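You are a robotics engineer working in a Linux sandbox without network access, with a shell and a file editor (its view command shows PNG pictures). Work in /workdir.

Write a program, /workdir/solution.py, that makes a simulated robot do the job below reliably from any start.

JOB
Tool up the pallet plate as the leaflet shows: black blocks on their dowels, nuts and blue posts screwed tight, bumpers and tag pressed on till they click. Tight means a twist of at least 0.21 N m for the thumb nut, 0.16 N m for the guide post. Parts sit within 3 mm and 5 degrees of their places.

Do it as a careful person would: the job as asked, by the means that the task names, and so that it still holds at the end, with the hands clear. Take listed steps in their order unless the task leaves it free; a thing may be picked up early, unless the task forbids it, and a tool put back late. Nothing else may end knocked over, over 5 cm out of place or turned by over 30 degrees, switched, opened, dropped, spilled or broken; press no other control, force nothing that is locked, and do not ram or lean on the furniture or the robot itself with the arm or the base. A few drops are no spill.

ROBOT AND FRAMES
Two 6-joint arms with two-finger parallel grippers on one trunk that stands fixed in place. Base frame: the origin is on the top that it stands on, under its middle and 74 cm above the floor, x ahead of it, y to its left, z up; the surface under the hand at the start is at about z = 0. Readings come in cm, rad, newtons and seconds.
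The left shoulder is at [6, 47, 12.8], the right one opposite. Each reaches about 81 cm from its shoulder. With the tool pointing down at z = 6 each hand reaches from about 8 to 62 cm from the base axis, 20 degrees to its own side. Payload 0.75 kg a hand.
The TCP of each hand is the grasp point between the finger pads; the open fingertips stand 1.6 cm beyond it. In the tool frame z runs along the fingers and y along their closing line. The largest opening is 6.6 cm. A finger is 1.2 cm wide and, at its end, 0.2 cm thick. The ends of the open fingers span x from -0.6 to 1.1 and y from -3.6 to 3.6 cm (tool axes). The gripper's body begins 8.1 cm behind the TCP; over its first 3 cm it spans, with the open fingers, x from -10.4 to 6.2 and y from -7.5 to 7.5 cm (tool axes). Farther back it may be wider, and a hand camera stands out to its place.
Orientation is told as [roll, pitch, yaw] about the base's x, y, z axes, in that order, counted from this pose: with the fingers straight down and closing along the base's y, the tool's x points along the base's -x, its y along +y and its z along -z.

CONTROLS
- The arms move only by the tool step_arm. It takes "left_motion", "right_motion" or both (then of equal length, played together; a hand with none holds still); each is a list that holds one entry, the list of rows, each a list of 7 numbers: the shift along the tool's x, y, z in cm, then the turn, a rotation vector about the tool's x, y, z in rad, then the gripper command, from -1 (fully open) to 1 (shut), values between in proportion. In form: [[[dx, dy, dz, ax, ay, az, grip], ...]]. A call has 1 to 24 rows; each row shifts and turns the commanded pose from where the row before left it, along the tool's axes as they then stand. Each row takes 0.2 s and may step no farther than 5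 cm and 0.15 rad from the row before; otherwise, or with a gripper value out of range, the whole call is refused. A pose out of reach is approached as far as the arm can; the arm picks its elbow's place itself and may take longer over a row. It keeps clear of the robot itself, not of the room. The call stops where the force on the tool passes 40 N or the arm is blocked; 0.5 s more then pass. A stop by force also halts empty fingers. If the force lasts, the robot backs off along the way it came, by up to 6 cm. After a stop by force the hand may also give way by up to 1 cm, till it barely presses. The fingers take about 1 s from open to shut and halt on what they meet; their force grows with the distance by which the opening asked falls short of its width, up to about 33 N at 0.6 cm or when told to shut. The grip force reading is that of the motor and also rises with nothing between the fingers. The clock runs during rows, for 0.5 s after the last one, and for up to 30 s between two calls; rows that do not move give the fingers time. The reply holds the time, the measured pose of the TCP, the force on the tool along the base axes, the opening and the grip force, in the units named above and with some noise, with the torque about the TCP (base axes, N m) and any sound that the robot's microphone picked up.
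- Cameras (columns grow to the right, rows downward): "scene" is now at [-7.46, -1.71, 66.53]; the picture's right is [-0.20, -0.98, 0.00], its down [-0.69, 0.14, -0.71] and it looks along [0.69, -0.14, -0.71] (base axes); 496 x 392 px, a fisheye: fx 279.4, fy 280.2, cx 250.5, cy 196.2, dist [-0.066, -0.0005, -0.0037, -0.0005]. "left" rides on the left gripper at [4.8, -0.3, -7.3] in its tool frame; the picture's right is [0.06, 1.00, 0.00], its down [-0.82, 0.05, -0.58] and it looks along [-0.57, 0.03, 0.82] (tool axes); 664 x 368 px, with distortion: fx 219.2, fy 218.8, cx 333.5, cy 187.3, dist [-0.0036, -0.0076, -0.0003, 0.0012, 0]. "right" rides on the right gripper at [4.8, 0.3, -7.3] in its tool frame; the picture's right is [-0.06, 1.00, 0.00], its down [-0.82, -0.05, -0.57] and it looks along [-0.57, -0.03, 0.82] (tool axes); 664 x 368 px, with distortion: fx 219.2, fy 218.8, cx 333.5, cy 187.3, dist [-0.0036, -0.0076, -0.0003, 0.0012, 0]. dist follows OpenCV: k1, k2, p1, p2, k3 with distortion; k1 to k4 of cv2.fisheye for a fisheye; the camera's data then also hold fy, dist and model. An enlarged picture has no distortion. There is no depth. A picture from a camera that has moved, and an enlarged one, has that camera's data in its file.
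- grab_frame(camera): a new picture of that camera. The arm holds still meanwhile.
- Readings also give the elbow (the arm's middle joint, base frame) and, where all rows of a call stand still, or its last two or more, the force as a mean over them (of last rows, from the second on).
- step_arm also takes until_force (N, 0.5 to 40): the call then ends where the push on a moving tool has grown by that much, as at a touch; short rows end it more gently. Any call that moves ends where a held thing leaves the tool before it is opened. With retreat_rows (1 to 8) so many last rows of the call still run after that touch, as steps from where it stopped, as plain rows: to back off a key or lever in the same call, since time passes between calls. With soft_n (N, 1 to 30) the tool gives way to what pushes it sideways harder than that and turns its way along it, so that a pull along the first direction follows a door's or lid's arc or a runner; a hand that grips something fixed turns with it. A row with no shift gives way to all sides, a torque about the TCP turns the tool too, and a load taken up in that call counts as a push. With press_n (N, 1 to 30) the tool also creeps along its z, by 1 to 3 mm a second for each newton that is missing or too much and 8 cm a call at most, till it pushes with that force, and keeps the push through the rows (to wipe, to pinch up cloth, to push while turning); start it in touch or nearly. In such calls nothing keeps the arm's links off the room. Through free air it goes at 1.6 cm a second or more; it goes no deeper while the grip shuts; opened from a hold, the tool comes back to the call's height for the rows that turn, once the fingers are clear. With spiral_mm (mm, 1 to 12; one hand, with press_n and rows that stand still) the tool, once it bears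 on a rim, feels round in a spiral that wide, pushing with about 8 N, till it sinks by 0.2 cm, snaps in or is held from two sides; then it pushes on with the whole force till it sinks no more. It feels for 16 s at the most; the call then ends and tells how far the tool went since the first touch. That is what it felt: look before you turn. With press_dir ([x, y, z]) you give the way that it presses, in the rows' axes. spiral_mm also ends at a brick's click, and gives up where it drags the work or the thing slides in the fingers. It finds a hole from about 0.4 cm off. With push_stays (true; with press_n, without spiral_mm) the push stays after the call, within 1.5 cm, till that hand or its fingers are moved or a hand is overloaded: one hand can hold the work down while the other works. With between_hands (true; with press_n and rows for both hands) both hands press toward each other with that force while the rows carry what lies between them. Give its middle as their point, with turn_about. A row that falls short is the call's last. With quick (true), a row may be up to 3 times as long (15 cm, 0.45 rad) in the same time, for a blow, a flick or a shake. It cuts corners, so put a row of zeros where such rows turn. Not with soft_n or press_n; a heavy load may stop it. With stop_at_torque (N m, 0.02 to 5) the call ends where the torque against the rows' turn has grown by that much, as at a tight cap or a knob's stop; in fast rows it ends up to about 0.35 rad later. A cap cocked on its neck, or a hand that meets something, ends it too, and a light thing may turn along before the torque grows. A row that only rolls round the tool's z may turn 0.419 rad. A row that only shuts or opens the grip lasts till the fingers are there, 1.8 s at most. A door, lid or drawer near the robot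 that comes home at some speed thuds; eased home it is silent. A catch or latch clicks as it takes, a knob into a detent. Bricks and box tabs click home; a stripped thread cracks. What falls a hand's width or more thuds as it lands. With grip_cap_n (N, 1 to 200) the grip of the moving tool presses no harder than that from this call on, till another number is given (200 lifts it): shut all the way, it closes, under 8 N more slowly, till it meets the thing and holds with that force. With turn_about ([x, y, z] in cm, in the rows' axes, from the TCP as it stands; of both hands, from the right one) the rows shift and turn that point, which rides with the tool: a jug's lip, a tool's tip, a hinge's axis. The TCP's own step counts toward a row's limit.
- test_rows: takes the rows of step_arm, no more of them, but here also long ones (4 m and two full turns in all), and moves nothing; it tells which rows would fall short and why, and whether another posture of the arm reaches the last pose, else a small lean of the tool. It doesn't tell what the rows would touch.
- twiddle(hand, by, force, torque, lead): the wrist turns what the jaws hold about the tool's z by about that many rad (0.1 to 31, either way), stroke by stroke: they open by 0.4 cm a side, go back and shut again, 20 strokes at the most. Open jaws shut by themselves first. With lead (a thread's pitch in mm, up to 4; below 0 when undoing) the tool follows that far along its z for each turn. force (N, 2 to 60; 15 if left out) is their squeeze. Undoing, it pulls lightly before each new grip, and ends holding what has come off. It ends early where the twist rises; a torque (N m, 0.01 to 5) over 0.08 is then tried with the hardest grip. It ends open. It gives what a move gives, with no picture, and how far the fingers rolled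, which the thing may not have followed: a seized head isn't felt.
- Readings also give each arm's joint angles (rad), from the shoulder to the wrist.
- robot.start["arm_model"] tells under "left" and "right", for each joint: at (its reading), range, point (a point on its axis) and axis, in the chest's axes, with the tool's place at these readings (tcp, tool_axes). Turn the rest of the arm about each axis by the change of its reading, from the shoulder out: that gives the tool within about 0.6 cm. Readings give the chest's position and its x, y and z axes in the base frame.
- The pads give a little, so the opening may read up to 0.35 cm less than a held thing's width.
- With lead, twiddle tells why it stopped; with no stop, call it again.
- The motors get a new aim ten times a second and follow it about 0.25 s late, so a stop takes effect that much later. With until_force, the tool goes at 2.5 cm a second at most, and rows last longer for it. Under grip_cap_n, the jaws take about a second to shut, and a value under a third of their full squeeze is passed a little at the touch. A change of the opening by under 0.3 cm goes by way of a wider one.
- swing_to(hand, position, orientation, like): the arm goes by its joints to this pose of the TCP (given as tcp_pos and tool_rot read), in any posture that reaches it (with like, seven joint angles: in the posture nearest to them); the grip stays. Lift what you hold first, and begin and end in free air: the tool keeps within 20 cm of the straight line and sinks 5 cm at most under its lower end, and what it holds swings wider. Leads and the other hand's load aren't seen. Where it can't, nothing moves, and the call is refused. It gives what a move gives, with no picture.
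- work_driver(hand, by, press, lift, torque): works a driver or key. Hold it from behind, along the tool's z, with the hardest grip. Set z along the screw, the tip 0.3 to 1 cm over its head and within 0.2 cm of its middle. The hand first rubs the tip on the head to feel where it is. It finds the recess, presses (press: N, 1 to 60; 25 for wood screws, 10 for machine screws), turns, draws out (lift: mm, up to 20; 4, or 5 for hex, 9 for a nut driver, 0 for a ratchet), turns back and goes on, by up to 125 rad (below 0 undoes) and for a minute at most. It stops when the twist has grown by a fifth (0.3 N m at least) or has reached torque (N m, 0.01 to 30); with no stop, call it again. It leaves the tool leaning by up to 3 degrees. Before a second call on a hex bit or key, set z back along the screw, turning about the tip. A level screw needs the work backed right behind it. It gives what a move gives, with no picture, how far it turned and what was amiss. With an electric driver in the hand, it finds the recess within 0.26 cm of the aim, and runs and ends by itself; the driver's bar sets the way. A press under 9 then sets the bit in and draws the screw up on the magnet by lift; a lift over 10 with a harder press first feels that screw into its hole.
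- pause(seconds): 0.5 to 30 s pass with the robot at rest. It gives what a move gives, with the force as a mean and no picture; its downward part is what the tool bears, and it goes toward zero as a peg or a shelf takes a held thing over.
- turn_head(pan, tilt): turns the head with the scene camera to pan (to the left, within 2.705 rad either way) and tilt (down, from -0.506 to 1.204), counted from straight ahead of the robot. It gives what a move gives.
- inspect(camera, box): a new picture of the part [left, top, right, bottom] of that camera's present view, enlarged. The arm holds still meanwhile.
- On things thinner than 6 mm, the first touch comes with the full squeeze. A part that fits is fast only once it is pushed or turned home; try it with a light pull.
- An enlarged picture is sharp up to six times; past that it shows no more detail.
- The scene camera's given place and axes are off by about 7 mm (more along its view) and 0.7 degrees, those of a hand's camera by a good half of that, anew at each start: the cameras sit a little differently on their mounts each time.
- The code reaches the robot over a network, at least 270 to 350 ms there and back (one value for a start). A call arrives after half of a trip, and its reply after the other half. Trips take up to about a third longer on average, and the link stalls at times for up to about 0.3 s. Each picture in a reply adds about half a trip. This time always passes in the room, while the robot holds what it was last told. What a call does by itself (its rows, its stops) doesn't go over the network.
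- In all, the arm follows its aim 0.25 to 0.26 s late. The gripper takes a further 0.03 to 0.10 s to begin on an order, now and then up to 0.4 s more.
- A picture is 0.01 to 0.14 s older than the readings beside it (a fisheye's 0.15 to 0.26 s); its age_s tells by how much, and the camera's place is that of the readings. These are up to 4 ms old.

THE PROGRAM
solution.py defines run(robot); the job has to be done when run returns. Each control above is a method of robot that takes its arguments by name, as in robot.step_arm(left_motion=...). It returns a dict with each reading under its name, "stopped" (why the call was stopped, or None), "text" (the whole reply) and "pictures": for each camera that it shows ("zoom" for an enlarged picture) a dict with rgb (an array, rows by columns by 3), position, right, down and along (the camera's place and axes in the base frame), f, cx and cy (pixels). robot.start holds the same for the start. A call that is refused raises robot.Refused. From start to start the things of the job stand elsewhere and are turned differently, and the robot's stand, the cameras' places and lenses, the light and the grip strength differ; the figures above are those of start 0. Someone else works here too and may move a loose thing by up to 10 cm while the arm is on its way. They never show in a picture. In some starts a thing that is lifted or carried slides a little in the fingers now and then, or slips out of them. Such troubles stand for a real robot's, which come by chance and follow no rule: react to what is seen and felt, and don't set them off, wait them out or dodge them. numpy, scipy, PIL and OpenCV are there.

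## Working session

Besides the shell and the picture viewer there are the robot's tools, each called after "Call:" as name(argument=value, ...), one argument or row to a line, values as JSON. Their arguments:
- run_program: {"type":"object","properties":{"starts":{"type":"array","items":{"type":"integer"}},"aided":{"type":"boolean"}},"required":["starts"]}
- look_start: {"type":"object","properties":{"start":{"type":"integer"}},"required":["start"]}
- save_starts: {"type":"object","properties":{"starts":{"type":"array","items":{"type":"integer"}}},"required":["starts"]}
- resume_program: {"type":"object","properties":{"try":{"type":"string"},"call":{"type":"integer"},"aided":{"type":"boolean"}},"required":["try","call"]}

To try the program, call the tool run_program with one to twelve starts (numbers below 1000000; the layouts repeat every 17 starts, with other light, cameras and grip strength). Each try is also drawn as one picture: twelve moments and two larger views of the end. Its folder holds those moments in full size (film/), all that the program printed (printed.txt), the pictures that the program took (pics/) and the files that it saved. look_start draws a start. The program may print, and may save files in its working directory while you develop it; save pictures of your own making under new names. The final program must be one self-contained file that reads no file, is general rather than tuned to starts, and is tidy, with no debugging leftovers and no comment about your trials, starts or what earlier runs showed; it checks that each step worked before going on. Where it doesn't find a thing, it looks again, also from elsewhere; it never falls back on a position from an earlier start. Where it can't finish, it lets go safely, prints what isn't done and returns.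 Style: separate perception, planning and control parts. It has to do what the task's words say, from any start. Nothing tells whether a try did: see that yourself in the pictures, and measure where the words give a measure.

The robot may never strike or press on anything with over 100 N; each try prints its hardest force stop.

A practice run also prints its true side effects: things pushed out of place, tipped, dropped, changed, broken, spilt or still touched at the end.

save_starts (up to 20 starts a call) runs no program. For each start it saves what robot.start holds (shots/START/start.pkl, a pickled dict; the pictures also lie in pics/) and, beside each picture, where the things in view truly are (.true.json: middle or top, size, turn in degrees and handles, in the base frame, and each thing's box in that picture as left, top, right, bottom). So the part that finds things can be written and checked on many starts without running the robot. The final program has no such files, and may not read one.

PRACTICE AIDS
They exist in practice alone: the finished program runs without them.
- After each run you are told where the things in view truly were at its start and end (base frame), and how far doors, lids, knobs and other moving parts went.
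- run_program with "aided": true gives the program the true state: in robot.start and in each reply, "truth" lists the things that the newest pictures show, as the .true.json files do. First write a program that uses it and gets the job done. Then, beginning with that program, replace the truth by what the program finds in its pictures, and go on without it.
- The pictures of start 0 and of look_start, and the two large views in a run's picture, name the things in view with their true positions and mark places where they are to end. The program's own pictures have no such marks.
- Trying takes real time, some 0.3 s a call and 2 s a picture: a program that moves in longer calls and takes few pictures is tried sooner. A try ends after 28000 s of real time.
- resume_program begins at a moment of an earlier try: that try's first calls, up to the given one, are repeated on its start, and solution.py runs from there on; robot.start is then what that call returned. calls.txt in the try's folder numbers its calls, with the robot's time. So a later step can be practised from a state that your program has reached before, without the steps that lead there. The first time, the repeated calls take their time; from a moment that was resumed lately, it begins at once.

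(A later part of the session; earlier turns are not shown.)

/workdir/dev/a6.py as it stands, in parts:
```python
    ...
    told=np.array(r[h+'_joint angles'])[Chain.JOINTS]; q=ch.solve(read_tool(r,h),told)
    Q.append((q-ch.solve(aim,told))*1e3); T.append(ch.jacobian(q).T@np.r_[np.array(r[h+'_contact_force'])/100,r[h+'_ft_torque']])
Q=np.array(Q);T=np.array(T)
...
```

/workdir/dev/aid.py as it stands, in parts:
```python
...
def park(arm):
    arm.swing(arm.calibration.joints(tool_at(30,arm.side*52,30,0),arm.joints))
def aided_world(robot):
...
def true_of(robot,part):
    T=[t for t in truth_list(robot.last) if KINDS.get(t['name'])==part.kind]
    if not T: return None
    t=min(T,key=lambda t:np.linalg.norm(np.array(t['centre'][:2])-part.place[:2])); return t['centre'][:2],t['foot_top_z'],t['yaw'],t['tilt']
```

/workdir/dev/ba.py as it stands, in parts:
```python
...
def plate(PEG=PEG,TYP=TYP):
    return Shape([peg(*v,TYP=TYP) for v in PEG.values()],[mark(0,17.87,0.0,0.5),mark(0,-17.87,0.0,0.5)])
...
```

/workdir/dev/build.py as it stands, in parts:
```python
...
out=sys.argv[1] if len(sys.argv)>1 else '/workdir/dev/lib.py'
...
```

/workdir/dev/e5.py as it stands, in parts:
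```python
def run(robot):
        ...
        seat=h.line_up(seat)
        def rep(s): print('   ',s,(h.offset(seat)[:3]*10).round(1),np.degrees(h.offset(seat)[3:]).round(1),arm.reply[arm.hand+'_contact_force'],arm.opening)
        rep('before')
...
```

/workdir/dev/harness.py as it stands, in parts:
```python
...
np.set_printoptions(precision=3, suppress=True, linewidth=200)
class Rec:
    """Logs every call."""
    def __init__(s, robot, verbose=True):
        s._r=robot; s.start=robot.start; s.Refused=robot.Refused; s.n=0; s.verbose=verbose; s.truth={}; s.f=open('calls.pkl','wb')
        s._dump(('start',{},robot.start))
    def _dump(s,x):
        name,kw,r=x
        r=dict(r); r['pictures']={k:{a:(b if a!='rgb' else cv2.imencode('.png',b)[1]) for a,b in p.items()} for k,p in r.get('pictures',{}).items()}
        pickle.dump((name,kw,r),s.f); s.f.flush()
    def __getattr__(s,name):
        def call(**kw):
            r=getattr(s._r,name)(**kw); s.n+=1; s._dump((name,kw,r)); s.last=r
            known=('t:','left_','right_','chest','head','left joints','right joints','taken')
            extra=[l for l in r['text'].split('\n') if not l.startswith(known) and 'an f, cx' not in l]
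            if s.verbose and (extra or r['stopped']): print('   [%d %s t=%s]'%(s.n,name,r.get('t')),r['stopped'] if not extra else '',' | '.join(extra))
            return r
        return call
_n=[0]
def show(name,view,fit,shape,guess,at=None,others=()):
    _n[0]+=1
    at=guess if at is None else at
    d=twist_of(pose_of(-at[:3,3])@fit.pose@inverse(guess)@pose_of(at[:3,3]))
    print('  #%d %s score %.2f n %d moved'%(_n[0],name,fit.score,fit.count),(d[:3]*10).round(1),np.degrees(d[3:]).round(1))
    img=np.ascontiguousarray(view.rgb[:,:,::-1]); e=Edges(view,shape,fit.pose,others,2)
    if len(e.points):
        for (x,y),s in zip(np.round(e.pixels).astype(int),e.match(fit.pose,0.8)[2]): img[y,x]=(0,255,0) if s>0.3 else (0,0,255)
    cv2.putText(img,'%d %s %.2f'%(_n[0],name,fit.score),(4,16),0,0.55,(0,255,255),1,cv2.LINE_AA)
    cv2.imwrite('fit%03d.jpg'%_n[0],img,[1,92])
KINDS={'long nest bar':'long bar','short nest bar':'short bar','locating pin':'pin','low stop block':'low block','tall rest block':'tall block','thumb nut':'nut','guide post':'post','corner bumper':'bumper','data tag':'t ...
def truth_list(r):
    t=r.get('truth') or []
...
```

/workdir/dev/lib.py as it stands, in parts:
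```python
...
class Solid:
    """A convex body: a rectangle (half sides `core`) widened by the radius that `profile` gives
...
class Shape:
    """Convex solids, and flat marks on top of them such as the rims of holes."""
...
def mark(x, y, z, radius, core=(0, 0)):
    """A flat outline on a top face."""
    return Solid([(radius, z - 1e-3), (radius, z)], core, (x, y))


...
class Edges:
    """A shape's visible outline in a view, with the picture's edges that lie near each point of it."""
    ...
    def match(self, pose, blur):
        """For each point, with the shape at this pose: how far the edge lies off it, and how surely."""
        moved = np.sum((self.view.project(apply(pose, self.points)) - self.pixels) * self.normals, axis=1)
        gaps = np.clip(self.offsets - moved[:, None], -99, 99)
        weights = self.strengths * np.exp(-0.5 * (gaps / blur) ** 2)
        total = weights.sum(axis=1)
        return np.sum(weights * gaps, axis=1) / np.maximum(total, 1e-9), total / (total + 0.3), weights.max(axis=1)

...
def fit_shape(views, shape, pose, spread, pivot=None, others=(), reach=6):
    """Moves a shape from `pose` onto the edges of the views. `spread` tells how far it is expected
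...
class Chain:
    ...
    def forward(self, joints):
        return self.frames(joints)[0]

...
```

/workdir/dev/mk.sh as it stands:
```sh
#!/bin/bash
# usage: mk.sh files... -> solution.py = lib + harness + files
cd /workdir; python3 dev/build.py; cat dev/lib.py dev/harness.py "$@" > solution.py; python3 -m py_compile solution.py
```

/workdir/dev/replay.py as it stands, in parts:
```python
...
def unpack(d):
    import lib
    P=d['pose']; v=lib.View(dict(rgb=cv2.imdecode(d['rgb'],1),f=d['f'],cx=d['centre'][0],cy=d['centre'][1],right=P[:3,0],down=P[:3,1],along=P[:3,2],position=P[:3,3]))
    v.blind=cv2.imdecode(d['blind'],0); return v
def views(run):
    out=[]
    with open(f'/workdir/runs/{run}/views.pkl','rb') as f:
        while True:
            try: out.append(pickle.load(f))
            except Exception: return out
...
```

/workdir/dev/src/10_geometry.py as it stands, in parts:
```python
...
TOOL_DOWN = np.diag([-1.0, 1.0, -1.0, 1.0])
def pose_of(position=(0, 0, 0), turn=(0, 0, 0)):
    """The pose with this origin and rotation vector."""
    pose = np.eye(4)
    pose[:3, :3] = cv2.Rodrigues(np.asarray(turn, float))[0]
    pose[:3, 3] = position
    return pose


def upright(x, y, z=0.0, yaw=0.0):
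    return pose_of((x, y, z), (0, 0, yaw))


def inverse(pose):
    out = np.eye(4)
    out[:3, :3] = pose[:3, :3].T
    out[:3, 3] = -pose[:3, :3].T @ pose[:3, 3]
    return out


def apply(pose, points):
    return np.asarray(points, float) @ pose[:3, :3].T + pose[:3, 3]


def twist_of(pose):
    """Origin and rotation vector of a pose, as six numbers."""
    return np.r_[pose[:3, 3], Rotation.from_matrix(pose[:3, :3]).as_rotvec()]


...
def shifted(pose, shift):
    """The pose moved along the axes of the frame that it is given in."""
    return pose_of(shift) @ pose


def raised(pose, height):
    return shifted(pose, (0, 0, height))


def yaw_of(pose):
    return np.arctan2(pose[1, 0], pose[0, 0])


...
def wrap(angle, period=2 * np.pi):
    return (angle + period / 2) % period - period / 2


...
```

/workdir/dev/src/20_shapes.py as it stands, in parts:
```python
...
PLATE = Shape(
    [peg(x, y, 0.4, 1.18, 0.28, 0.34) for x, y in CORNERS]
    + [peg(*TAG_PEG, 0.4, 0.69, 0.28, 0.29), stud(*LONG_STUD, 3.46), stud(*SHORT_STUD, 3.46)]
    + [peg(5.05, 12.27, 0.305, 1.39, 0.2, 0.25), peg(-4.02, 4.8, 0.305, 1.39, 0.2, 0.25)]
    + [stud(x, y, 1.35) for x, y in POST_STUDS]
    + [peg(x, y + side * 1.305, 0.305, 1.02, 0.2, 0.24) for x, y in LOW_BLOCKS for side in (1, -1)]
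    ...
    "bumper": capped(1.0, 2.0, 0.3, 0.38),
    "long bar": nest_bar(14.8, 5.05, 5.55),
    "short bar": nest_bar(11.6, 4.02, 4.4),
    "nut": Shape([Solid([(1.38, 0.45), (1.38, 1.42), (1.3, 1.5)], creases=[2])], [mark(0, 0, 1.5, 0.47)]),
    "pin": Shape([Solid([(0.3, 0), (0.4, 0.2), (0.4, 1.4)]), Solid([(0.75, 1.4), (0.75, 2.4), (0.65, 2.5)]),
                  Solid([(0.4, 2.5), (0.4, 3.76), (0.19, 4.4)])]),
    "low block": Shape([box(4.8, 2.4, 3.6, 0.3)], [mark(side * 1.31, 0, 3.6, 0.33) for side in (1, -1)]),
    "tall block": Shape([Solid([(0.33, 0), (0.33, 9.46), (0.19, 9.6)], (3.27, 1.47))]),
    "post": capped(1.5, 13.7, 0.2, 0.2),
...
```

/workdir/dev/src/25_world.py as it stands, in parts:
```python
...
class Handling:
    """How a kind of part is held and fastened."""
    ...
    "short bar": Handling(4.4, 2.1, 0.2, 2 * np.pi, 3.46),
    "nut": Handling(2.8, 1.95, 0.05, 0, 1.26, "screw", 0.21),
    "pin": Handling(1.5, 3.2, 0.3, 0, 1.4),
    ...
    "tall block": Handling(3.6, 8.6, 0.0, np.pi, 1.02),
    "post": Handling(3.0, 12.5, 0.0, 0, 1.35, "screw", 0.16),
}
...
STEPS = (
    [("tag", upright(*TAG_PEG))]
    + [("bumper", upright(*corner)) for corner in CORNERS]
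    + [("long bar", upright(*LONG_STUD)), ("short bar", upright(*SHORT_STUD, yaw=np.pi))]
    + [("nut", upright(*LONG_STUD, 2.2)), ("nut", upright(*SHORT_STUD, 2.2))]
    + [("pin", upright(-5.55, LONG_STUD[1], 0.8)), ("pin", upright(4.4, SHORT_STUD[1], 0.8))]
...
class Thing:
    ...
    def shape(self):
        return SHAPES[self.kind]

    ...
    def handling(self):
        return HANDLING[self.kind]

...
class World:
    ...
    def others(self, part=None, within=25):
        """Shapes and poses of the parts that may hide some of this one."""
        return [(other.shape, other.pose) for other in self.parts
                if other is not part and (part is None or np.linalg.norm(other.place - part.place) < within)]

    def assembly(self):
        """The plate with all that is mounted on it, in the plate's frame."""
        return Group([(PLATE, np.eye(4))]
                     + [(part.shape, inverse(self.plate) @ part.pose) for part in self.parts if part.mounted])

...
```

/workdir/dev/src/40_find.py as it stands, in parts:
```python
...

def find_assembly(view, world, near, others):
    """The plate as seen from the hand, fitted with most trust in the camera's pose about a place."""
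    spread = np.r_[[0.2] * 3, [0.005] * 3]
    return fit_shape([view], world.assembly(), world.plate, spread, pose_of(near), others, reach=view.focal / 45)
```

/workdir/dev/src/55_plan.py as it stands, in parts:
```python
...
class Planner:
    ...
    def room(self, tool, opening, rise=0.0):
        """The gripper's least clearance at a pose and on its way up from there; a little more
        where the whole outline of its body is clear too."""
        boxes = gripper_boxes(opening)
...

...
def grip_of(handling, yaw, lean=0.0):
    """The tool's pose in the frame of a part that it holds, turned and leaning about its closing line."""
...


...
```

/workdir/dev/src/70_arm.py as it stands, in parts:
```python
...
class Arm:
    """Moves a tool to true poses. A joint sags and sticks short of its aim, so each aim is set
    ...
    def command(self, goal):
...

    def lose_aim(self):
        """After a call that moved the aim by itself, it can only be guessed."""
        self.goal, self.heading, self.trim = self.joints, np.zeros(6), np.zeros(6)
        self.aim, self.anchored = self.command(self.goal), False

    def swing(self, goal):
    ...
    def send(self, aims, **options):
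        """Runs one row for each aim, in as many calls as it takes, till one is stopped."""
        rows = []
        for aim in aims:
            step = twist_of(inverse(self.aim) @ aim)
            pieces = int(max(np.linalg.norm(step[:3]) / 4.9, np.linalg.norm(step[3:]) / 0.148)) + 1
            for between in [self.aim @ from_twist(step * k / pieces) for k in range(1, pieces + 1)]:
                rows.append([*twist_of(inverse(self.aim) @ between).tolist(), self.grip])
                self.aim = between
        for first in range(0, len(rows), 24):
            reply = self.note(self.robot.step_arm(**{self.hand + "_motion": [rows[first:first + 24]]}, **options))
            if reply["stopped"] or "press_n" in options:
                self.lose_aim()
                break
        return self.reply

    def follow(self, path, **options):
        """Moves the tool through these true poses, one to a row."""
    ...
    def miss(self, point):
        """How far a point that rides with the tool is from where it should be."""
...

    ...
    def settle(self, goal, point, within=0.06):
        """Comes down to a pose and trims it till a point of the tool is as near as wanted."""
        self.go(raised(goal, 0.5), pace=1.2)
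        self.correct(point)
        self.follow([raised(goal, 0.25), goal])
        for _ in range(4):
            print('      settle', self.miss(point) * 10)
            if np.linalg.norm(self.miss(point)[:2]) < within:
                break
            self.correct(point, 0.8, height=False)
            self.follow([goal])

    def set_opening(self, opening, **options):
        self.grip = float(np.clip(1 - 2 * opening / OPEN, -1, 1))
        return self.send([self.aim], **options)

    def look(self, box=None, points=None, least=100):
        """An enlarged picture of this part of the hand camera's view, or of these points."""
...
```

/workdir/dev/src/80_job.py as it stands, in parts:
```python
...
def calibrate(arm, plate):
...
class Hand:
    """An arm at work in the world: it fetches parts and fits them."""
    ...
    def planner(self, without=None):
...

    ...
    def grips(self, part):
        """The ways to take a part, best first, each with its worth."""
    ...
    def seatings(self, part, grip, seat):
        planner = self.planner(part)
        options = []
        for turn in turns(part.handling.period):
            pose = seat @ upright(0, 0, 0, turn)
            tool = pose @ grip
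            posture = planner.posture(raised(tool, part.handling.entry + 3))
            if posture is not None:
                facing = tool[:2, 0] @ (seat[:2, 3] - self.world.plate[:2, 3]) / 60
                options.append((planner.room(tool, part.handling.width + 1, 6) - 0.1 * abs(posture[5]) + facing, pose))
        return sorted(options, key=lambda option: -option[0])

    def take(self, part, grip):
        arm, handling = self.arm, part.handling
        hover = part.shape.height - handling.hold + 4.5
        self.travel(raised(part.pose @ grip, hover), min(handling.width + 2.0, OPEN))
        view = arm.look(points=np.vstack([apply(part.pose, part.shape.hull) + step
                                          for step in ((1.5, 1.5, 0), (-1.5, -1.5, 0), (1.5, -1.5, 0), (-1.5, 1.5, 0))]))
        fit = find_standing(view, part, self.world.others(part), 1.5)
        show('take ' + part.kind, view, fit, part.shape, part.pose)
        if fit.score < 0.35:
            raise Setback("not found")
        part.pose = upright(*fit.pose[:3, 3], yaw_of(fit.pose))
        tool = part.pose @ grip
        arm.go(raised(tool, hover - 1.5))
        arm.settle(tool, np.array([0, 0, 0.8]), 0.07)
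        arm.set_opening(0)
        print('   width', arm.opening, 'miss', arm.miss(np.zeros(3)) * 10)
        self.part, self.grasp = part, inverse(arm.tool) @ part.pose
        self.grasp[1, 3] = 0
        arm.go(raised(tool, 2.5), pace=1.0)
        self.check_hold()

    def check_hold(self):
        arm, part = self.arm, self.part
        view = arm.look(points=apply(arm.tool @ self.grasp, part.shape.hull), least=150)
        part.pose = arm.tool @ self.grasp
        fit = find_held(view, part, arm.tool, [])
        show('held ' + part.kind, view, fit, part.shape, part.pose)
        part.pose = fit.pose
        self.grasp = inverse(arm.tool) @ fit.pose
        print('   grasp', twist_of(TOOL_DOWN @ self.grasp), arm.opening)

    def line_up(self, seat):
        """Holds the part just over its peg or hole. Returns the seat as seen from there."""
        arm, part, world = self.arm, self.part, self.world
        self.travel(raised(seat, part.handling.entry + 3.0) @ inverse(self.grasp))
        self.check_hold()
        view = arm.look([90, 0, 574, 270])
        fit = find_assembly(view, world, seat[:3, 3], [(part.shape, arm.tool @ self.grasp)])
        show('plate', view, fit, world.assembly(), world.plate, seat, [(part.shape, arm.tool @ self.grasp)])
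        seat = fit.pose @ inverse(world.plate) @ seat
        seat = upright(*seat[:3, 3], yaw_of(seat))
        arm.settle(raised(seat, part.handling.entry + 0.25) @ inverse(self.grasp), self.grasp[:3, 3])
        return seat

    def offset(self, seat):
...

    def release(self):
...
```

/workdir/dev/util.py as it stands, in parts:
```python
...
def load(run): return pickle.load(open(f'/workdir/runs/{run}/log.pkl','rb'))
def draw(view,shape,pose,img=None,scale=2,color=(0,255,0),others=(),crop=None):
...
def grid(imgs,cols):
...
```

View /workdir/view/t.png

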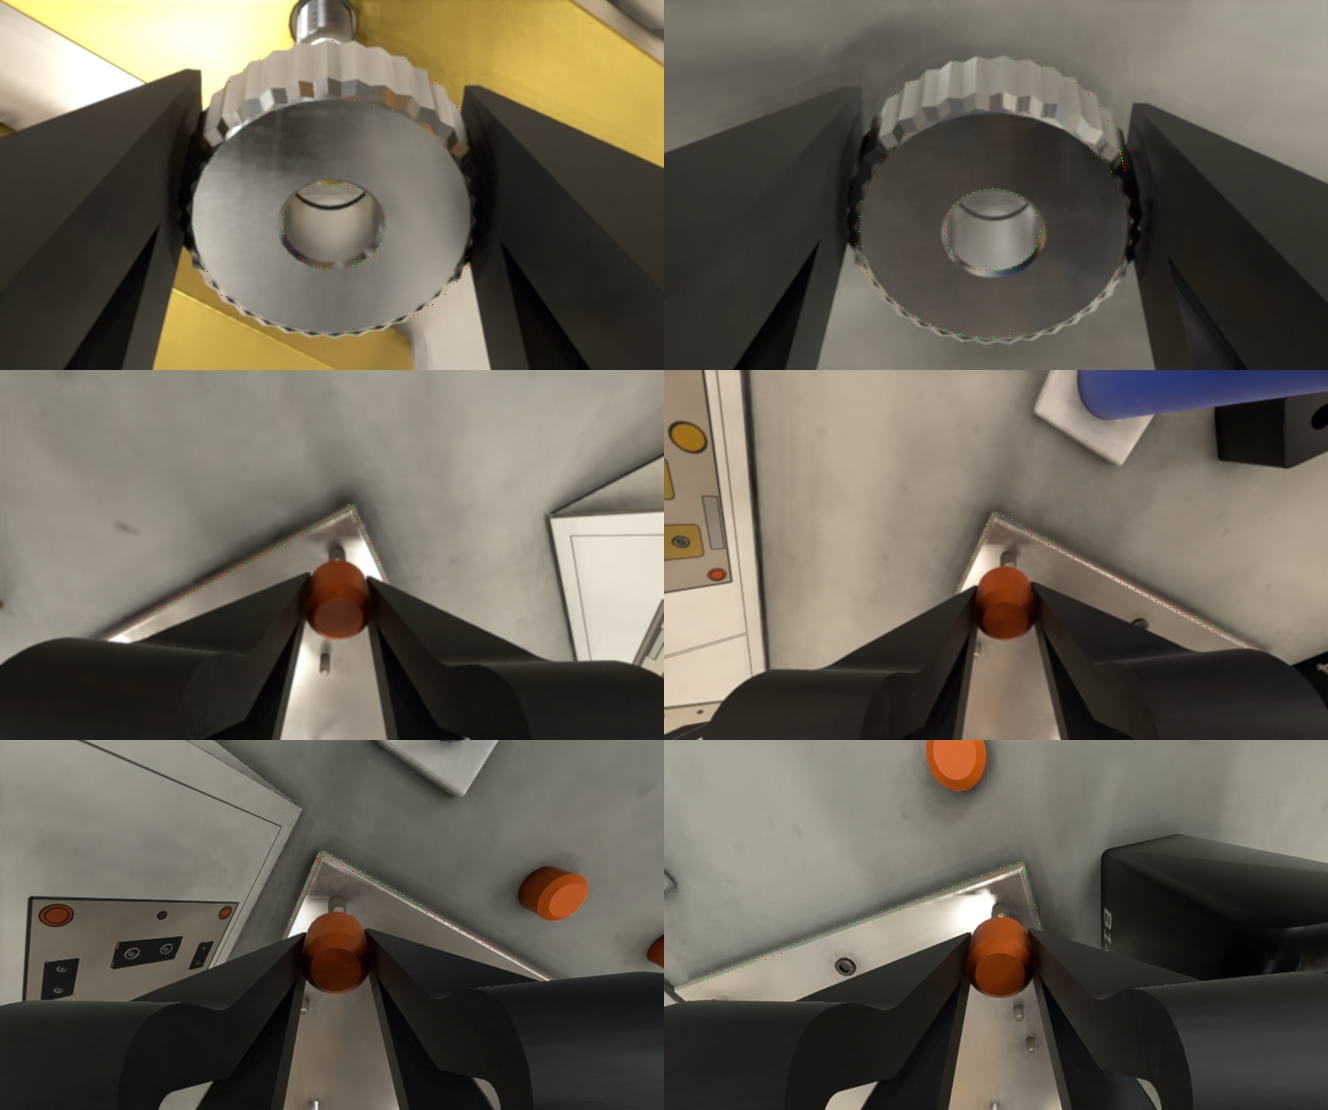

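```bash
cd /workdir/dev; cat > nutfit.py <<'EOF'
from replay import *
from lib import *
from scipy.optimize import minimize
V=[d for d in views('011_start3') if 'nut' in d['name'] and 'placed' not in d['name']]
vs=[unpack(d) for d in V]
def mk(p): return Shape([Solid([(p[0],p[1]),(p[0],p[2]),(p[3],1.5)],creases=[2])],[mark(0,0,1.5,p[4])])
poses=[d['fit'] for d in V]
# top circles only
for rt in (1.24,1.28,1.32):
  for rh in (0.46,0.48,0.5):
    sh=Shape([Solid([(rt,1.499),(rt,1.5)])],[mark(0,0,1.5,rh)]); out=[]
    for d,v in zip(V,vs):
        f=fit_shape([v],sh,d['fit'],np.r_[.3,.3,.3,.01,.01,1e-4],reach=v.focal/50)
        out.append((f.score,f.pose[2,3] if 'take' in d['name'] else (f.pose[2,3]-d['guess'][2,3])))
    print(rt,rh,np.round(np.array(out).T,2).tolist())
EOF
python3 nutfit.py
```

```text
1.24 0.46 [[0.85, 0.5, 0.48, 0.59, 0.44, 0.46], [0.3, 0.42, 0.48, 0.04, 0.13, 0.49]]
1.24 0.48 [[0.86, 0.81, 0.64, 0.7, 0.56, 0.6], [0.24, 0.35, 0.41, 0.07, 0.08, 0.46]]
1.24 0.5 [[0.54, 0.36, 0.36, 0.88, 0.51, 0.36], [0.23, 0.26, 0.36, 0.02, -0.03, 0.41]]
1.28 0.46 [[0.6, 0.41, 0.4, 0.74, 0.46, 0.37], [-0.09, 0.13, 0.3, -0.36, -0.13, 0.19]]
1.28 0.48 [[0.93, 0.51, 0.47, 0.58, 0.44, 0.5], [-0.07, 0.17, 0.2, -0.32, -0.1, 0.23]]
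1.28 0.5 [[0.77, 0.78, 0.63, 0.77, 0.68, 0.58], [-0.13, 0.1, 0.15, -0.31, -0.17, 0.2]]
1.32 0.46 [[0.55, 0.57, 0.49, 0.84, 0.51, 0.53], [-0.46, -0.01, -0.03, -0.71, -0.36, -0.03]]
1.32 0.48 [[0.66, 0.43, 0.43, 0.67, 0.44, 0.42], [-0.42, 0.02, 0.04, -0.72, -0.37, 0.04]]
1.32 0.5 [[0.96, 0.55, 0.55, 0.58, 0.44, 0.56], [-0.45, -0.08, -0.03, -0.67, -0.35, -0.02]]
```

```bash
cd /workdir/dev; cat > nutfit.py <<'EOF'
from replay import *
from lib import *
V=[d for d in views('011_start3') if 'nut' in d['name']]
vs=[unpack(d) for d in V]
def mk(p): return Shape([Solid([(p[0],p[1]),(p[0],p[2]),(1.26,1.5)],creases=[2])],[mark(0,0,1.5,.49)])
sh=Shape([Solid([(1.26,1.499),(1.26,1.5)])],[mark(0,0,1.5,.49)])
poses=[fit_shape([v],sh,d['fit'],np.r_[.3,.3,.3,.01,.01,1e-4],reach=v.focal/50).pose for d,v in zip(V,vs)]
for r in (1.35,1.38,1.4):
    print(r,[ (zb,round(np.mean([Edges(v,mk([r,zb,1.36]),P,(),3).match(P,1.2)[2].mean() for v,P in zip(vs,poses)]),3)) for zb in (.25,.3,.35,.4,.45,.5,.55,.6)])
cv2.imwrite('../view/t.png',grid([draw(v,mk([1.38,.45,1.36]),P,scale=3)[:, 450:1550][::2,::2] for v,P in zip(vs,poses)][:6],3))
EOF
python3 nutfit.py | sed 's/np.float64//g'
```

```text
1.35 [(0.25, (0.591)), (0.3, (0.596)), (0.35, (0.604)), (0.4, (0.613)), (0.45, (0.623)), (0.5, (0.62)), (0.55, (0.603)), (0.6, (0.592))]
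1.38 [(0.25, (0.593)), (0.3, (0.595)), (0.35, (0.597)), (0.4, (0.604)), (0.45, (0.612)), (0.5, (0.634)), (0.55, (0.647)), (0.6, (0.641))]
1.4 [(0.25, (0.639)), (0.3, (0.64)), (0.35, (0.64)), (0.4, (0.644)), (0.45, (0.649)), (0.5, (0.654)), (0.55, (0.671)), (0.6, (0.687))]
```

View /workdir/view/t.png

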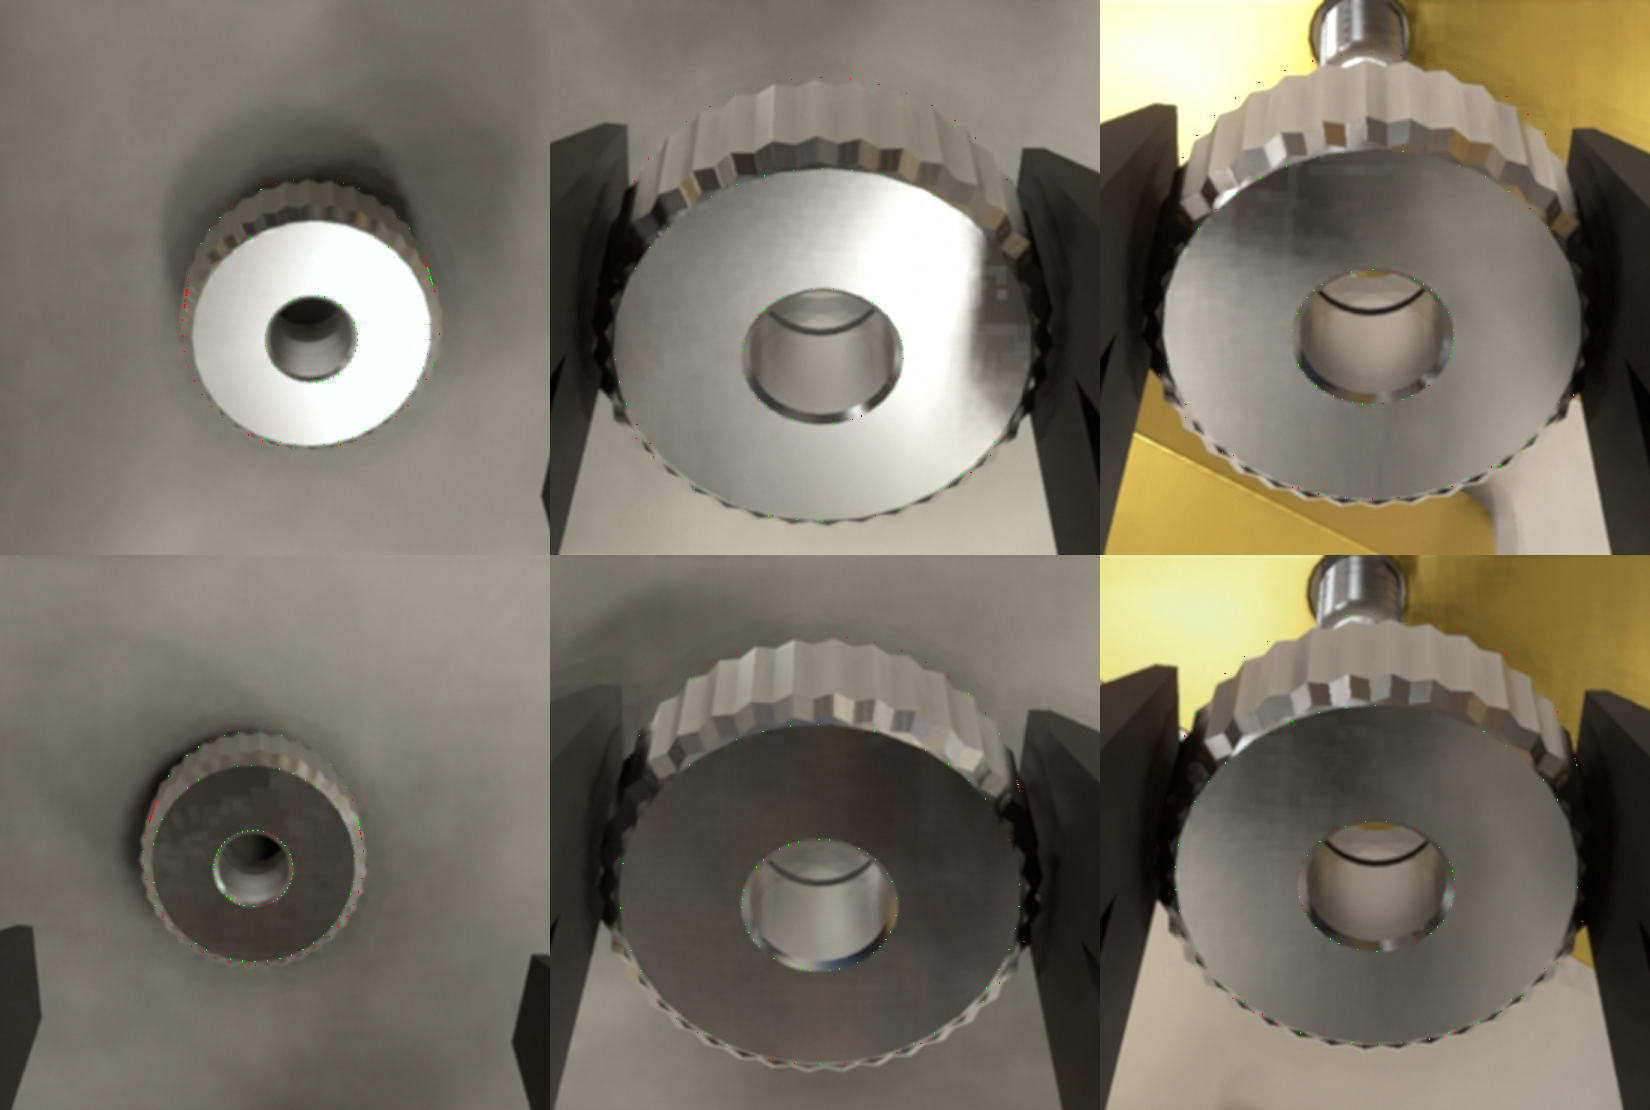

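```bash
cd /workdir/dev; python3 - <<'EOF'
s=open('src/20_shapes.py').read()
s=s.replace('Shape([Solid([(1.38, 0.45), (1.38, 1.42), (1.3, 1.5)], creases=[2])], [mark(0, 0, 1.5, 0.47)])','Shape([Solid([(1.38, 0.55), (1.38, 1.34), (1.26, 1.5)], creases=[2])], [mark(0, 0, 1.5, 0.49)])')
open('src/20_shapes.py','w').write(s)
s=open('src/25_world.py').read()
s=s.replace('Handling(2.8, 1.95, 0.05,','Handling(2.8, 1.95, 0.25,').replace('Handling(3.0, 12.5, 0.0,','Handling(3.0, 12.5, 0.15,')
open('src/25_world.py','w').write(s)
s=open('src/70_arm.py').read()
s=s.replace('''        """After a call that moved the aim by itself, it can only be guessed."""
        self.goal, self.heading, self.trim = self.joints, np.zeros(6), np.zeros(6)
        self.aim, self.anchored = self.command(self.goal), False
''','''        """A call that is stopped leaves the aim about where the tool is."""
        self.goal, self.heading, self.trim = self.joints, np.zeros(6), np.zeros(6)
        self.aim, self.anchored = self.chain.forward(self.joints), False
''')
s=s.replace('''        rows = []
        for aim in aims:
            step = twist_of(inverse(self.aim) @ aim)
            pieces = int(max(np.linalg.norm(step[:3]) / 4.9, np.linalg.norm(step[3:]) / 0.148)) + 1
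''','''        rows = []
        longest = 3 if options.get("quick") else 1
        for aim in aims:
            step = twist_of(inverse(self.aim) @ aim)
            pieces = int(max(np.linalg.norm(step[:3]) / 4.9, np.linalg.norm(step[3:]) / 0.148) / longest) + 1
''')
s=s.replace('''    def set_opening(self''','''    def press(self, force, search=0):
        """Pushes straight down; with `search` it feels round for a hole, so many mm wide."""
        down = -self.aim[2, :3]
        more = {"spiral_mm": search} if search else {}
        return self.send([self.aim] * 3, press_n=force, press_dir=down.tolist(), **more)

    def set_opening(self''')
s=s.replace("            print('      settle', self.miss(point) * 10)\n","            print('      settle', (self.miss(point) * 10).round(1), end='')\n")
open('src/70_arm.py','w').write(s)
s=open('src/40_find.py').read()
s=s.replace("def find_assembly(view, world","def find_assembly(views, world").replace("fit_shape([view], world.assembly(), world.plate, spread, pose_of(near), others, reach=view.focal / 45)","fit_shape(views, world.assembly(), world.plate, spread, pose_of(near), others, reach=views[0].focal / 50)")
open('src/40_find.py','w').write(s)
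s=open('src/55_plan.py').read()
s+='''

def outlook(tool, points):
    """About what share of these points the hand's camera sees past the fingers, the near ones counting most."""
    x, y, _ = apply(inverse(tool), points).T
    weights = 1 / (1 + (x * x + y * y) / 100)
    return weights @ ((x < 6.5) & (x > 0.5 - 0.35 * np.abs(y)) & (np.abs(y) < 16)) / weights.sum()
'''
open('src/55_plan.py','w').write(s)
s=open('src/80_job.py').read()
s=s.replace("facing = tool[:2, 0] @ (seat[:2, 3] - self.world.plate[:2, 3]) / 60","facing = 1.5 * outlook(tool, apply(self.world.plate, [piece.middle for piece in PLATE.solids + PLATE.marks]))")
s=s.replace('''    def check_hold(self):
        arm, part = self.arm, self.part
        view = arm.look(points=apply(arm.tool @ self.grasp, part.shape.hull), least=150)
''','''    def check_hold(self, also=None):
        arm, part = self.arm, self.part
        points = apply(arm.tool @ self.grasp, part.shape.hull)
        view = arm.look(points=points if also is None else np.vstack([points, also]), least=170)
''')
s=s.replace("        print('   grasp', twist_of(TOOL_DOWN @ self.grasp), arm.opening)\n","        print('   grasp', self.grasp[:3, 3], np.degrees(self.grasp[:2, 2]).round(1), arm.opening)\n        return view\n")
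s=s.replace('''        self.check_hold()
        view = arm.look([90, 0, 574, 270])
        fit = find_assembly(view, world,''','''        close = self.check_hold(seat[:3, 3])
        view = arm.look([90, 0, 574, 270])
        fit = find_assembly([view, close], world,''')
s=s.replace('''        arm.settle(raised(seat, part.handling.entry + 0.25) @ inverse(self.grasp), self.grasp[:3, 3])
''','''        arm.settle(shifted(seat, (*ERR, part.handling.entry + 0.35)) @ inverse(self.grasp), self.grasp[:3, 3])
''')
open('src/80_job.py','w').write(s)
s=open('harness.py').read()
s=s.replace("    cv2.imwrite('fit%03d.jpg'%_n[0],img,[1,92])\n","""    cv2.imwrite('fit%03d.jpg'%_n[0],img,[1,92])
    with open('views.pkl','ab') as f: pickle.dump(dict(name=name,rgb=cv2.imencode('.png',view.rgb)[1],f=view.focal,centre=view.centre,pose=view.pose,blind=cv2.imencode('.png',view.blind)[1],fit=fit.pose,guess=guess,score=fit.score),f)
""")
s=s.replace("class Rec:","""import builtins,traceback
def print(*a,**k):
    with open('log.txt','a') as f: builtins.print(*a,file=f,**k)
def brief(t):
    for a,b in (('; the commanded pose is now the measured one','; RESET'),(' tool went since the first touch',' went'),('it sank and bears again, or is held from two sides','SANK'),(' (left hand)',''),(' (right hand)','')): t=t.replace(a,b)
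    return t
class Rec:""")
s=s.replace("' | '.join(extra))","brief(' | '.join(extra)))")
s=s.replace("            r=getattr(s._r,name)(**kw); s.n+=1;","""            try: r=getattr(s._r,name)(**kw)
            except s.Refused as e: s._dump((name,kw,{'refused':str(e)})); print('   REFUSED',name,e); raise
            s.t=r.get('t',getattr(s,'t',0)); s.n+=1;""")
open('harness.py','w').write(s)
EOF
cat > e6.py <<'EOF'
ERR=np.zeros(2)
def screw(robot,h,seat,rep):
    arm,part=h.arm,h.part; H=part.handling
    height=h.offset(seat)[2]
    def tool(yaw,z): return upright(*seat[:2,3],seat[2,3]+z)@grip_of(H,yaw)
    pl=h.planner(); out=seat[:2,3]-arm.chain.shoulder[:2]; b=np.arctan2(out[1],out[0])
    yaw=b+wrap(yaw_of(arm.tool@TOOL_DOWN)-b); hi,lo=b+2.1,b-2.1
    print('   room',[round(pl.room(tool(y,0),H.width+1),1) for y in np.linspace(lo,hi,9)])
    limits=[0.3,0.3,0.45,0.6,0.9,1.4]
    for k in range(16):
        yaws=np.linspace(yaw,lo,int(abs(yaw-lo)/0.13)+2)[1:]
        r=arm.follow([tool(y,height-0.15-(yaw-y)*0.125/6.28) for y in yaws],stop_at_torque=limits[0])
        now=b+wrap(yaw_of(arm.tool@TOOL_DOWN)-b)
        print('   stroke',k,'turned %.2f'%(yaw-now),'lag',((arm.joints-arm.goal)*1e3).round(0),'T',r[arm.hand+'_ft_torque'],'F',r[arm.hand+'_contact_force'],arm.opening)
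        stopped=r['stopped']
        while stopped and limits[1:] and now-lo>0.5:
            limits=limits[1:]; yaw=now; arm.look([215,85,455,215]); print('    truth',true_of(robot,part),'next',limits[0])
            height=h.offset(seat)[2]
            r=arm.follow([tool(y,height) for y in np.linspace(yaw,yaw-0.48,24)],stop_at_torque=limits[0]); now=b+wrap(yaw_of(arm.tool@TOOL_DOWN)-b)
            print('    slow turned %.3f'%(yaw-now),'lag',((arm.joints-arm.goal)*1e3).round(0),'T',r[arm.hand+'_ft_torque'],arm.opening); stopped=r['stopped']
        h.grasp=inverse(arm.tool)@upright(*seat[:2,3],(arm.tool@h.grasp)[2,3],yaw_of(arm.tool@h.grasp)) if 0 else h.grasp
        h.check_hold(); rep('seen'); print('    truth',true_of(robot,part))
        height=h.offset(seat)[2]
        if len(limits)<3: break
        arm.follow([tool(now,height)]); arm.set_opening(H.width+1.0)
        arm.follow([tool(y,height) for y in np.linspace(now,hi,12)[1:]]+[tool(hi,height)],quick=True); yaw=hi
        print('    back miss',(arm.miss(np.zeros(3))*10).round(1))
        arm.set_opening(0); h.grasp=inverse(arm.tool)@raised(seat,height)
def run(robot):
    robot=Rec(robot)
    try: job(robot)
    except Exception: print(traceback.format_exc())
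def job(robot):
    global ERR
    arms={h:Arm(robot,h) for h in('left','right')}
    for a in arms.values(): park(a)
    w=aided_world(robot)
    TODO=['long bar','nut','pin'] if w.plate[1,3]>-1 else ['bumper','low block','tall block','post']
    if abs(w.plate[1,3])<1: TODO=['low block','tall block','post']
    a=arms['left' if 'nut' in TODO else 'right']; calibrate(a,w.plate); h=Hand(a,w); arm=a; done=[]
    for kind,seat in STEPS:
        if kind not in TODO or (kind in done and kind!='bumper'): continue
        seat=w.plate@seat
        opts=[]
        for part in w.parts:
            if part.kind!=kind or part.mounted: continue
            for worth,grip in h.grips(part)[:2]:
                s=h.seatings(part,grip,seat)
                if s: opts.append((min(worth,s[0][0])+0.3*(worth+s[0][0]),h,part,grip,s[0][1]))
        print('==',kind,seat[:3,3],len(opts),'t',robot.t)
        if not opts or max(o[0] for o in opts)<0.5: continue
        done.append(kind)
        worth,h,part,grip,seat=max(opts,key=lambda o:o[0]); H=part.handling
        h.take(part,grip)
        if 'bar' in kind:
            v=arm.look(points=apply(part.pose,part.shape.hull))
            fs=[fit_shape([v],part.shape,part.pose@upright(0,0,0,t),np.r_[[.1]*3,[.01]*3],reach=3) for t in (0,np.pi)]
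            if fs[1].score>fs[0].score: h.grasp=h.grasp@upright(0,0,0,np.pi)
        an=len(done)*2.1+robot.t; ERR=0.25*np.array([np.cos(an),np.sin(an)])*(kind!='long bar')
        seat=h.line_up(seat)
        def rep(s): print('   ',s,(h.offset(seat)[:3]*10).round(1),np.degrees(h.offset(seat)[3:]).round(1),arm.reply[arm.hand+'_contact_force'],arm.opening,robot.t)
        rep('before')
        def down(z,pace=0.3):
            g=arm.calibration.tool(arm.goal); d=(g@h.grasp)[2,3]-seat[2,3]-z
            arm.follow([raised(g,-x) for x in np.linspace(0,d,int(abs(d)/pace)+2)[1:]]); rep('down to %.1f'%z)
            return h.offset(seat)[2]
        if down(H.entry-0.6)>H.entry-0.25: arm.press({'click':22,'set':8,'screw':6}[H.fastening],7); rep('spiral')
        elif H.fastening=='click': arm.press(22,2); rep('pressed')
        else:
            if 'bar' in kind: down(0.8,0.5)
            down(-0.5 if H.fastening=='set' else 0.1)
        if H.fastening=='screw': screw(robot,h,seat,rep)
        else: h.check_hold(); rep('seen')
        arm.follow([arm.tool]); h.release(); part.pose=seat
        v=arm.look(points=apply(part.pose,part.shape.hull),least=250)
        f=fit_shape([v],part.shape,seat,np.r_[[.3]*3,[.02]*3],others=w.others(part),reach=v.focal/40)
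        show('placed',v,f,part.shape,seat); print('   truth',true_of(robot,part))
        part.mounted=True
EOF
cd ..; dev/mk.sh dev/aid.py dev/e6.py; for s in 2 4 5 6 7 8; do python3 -c "
import json; T=json.load(open('shots/$s/pics/000_scene.true.json'))['things']; print($s,[t['centre'] for t in T if t['name']=='guide post'])"; done
```

```text
2 [[32.5, -20.4, 7.7], [32.5, -27.6, 7.7]]
4 [[37.5, -20.4, 7.7], [37.5, -27.6, 7.7]]
5 [[37.5, -20.4, 7.7], [37.5, -27.6, 7.7]]
6 [[37.5, -20.4, 7.7], [37.5, -27.6, 7.7]]
7 [[37.5, -30.4, 7.7], [37.5, -37.6, 7.7]]
8 [[32.5, -30.4, 7.7], [32.5, -37.6, 7.7]]
```

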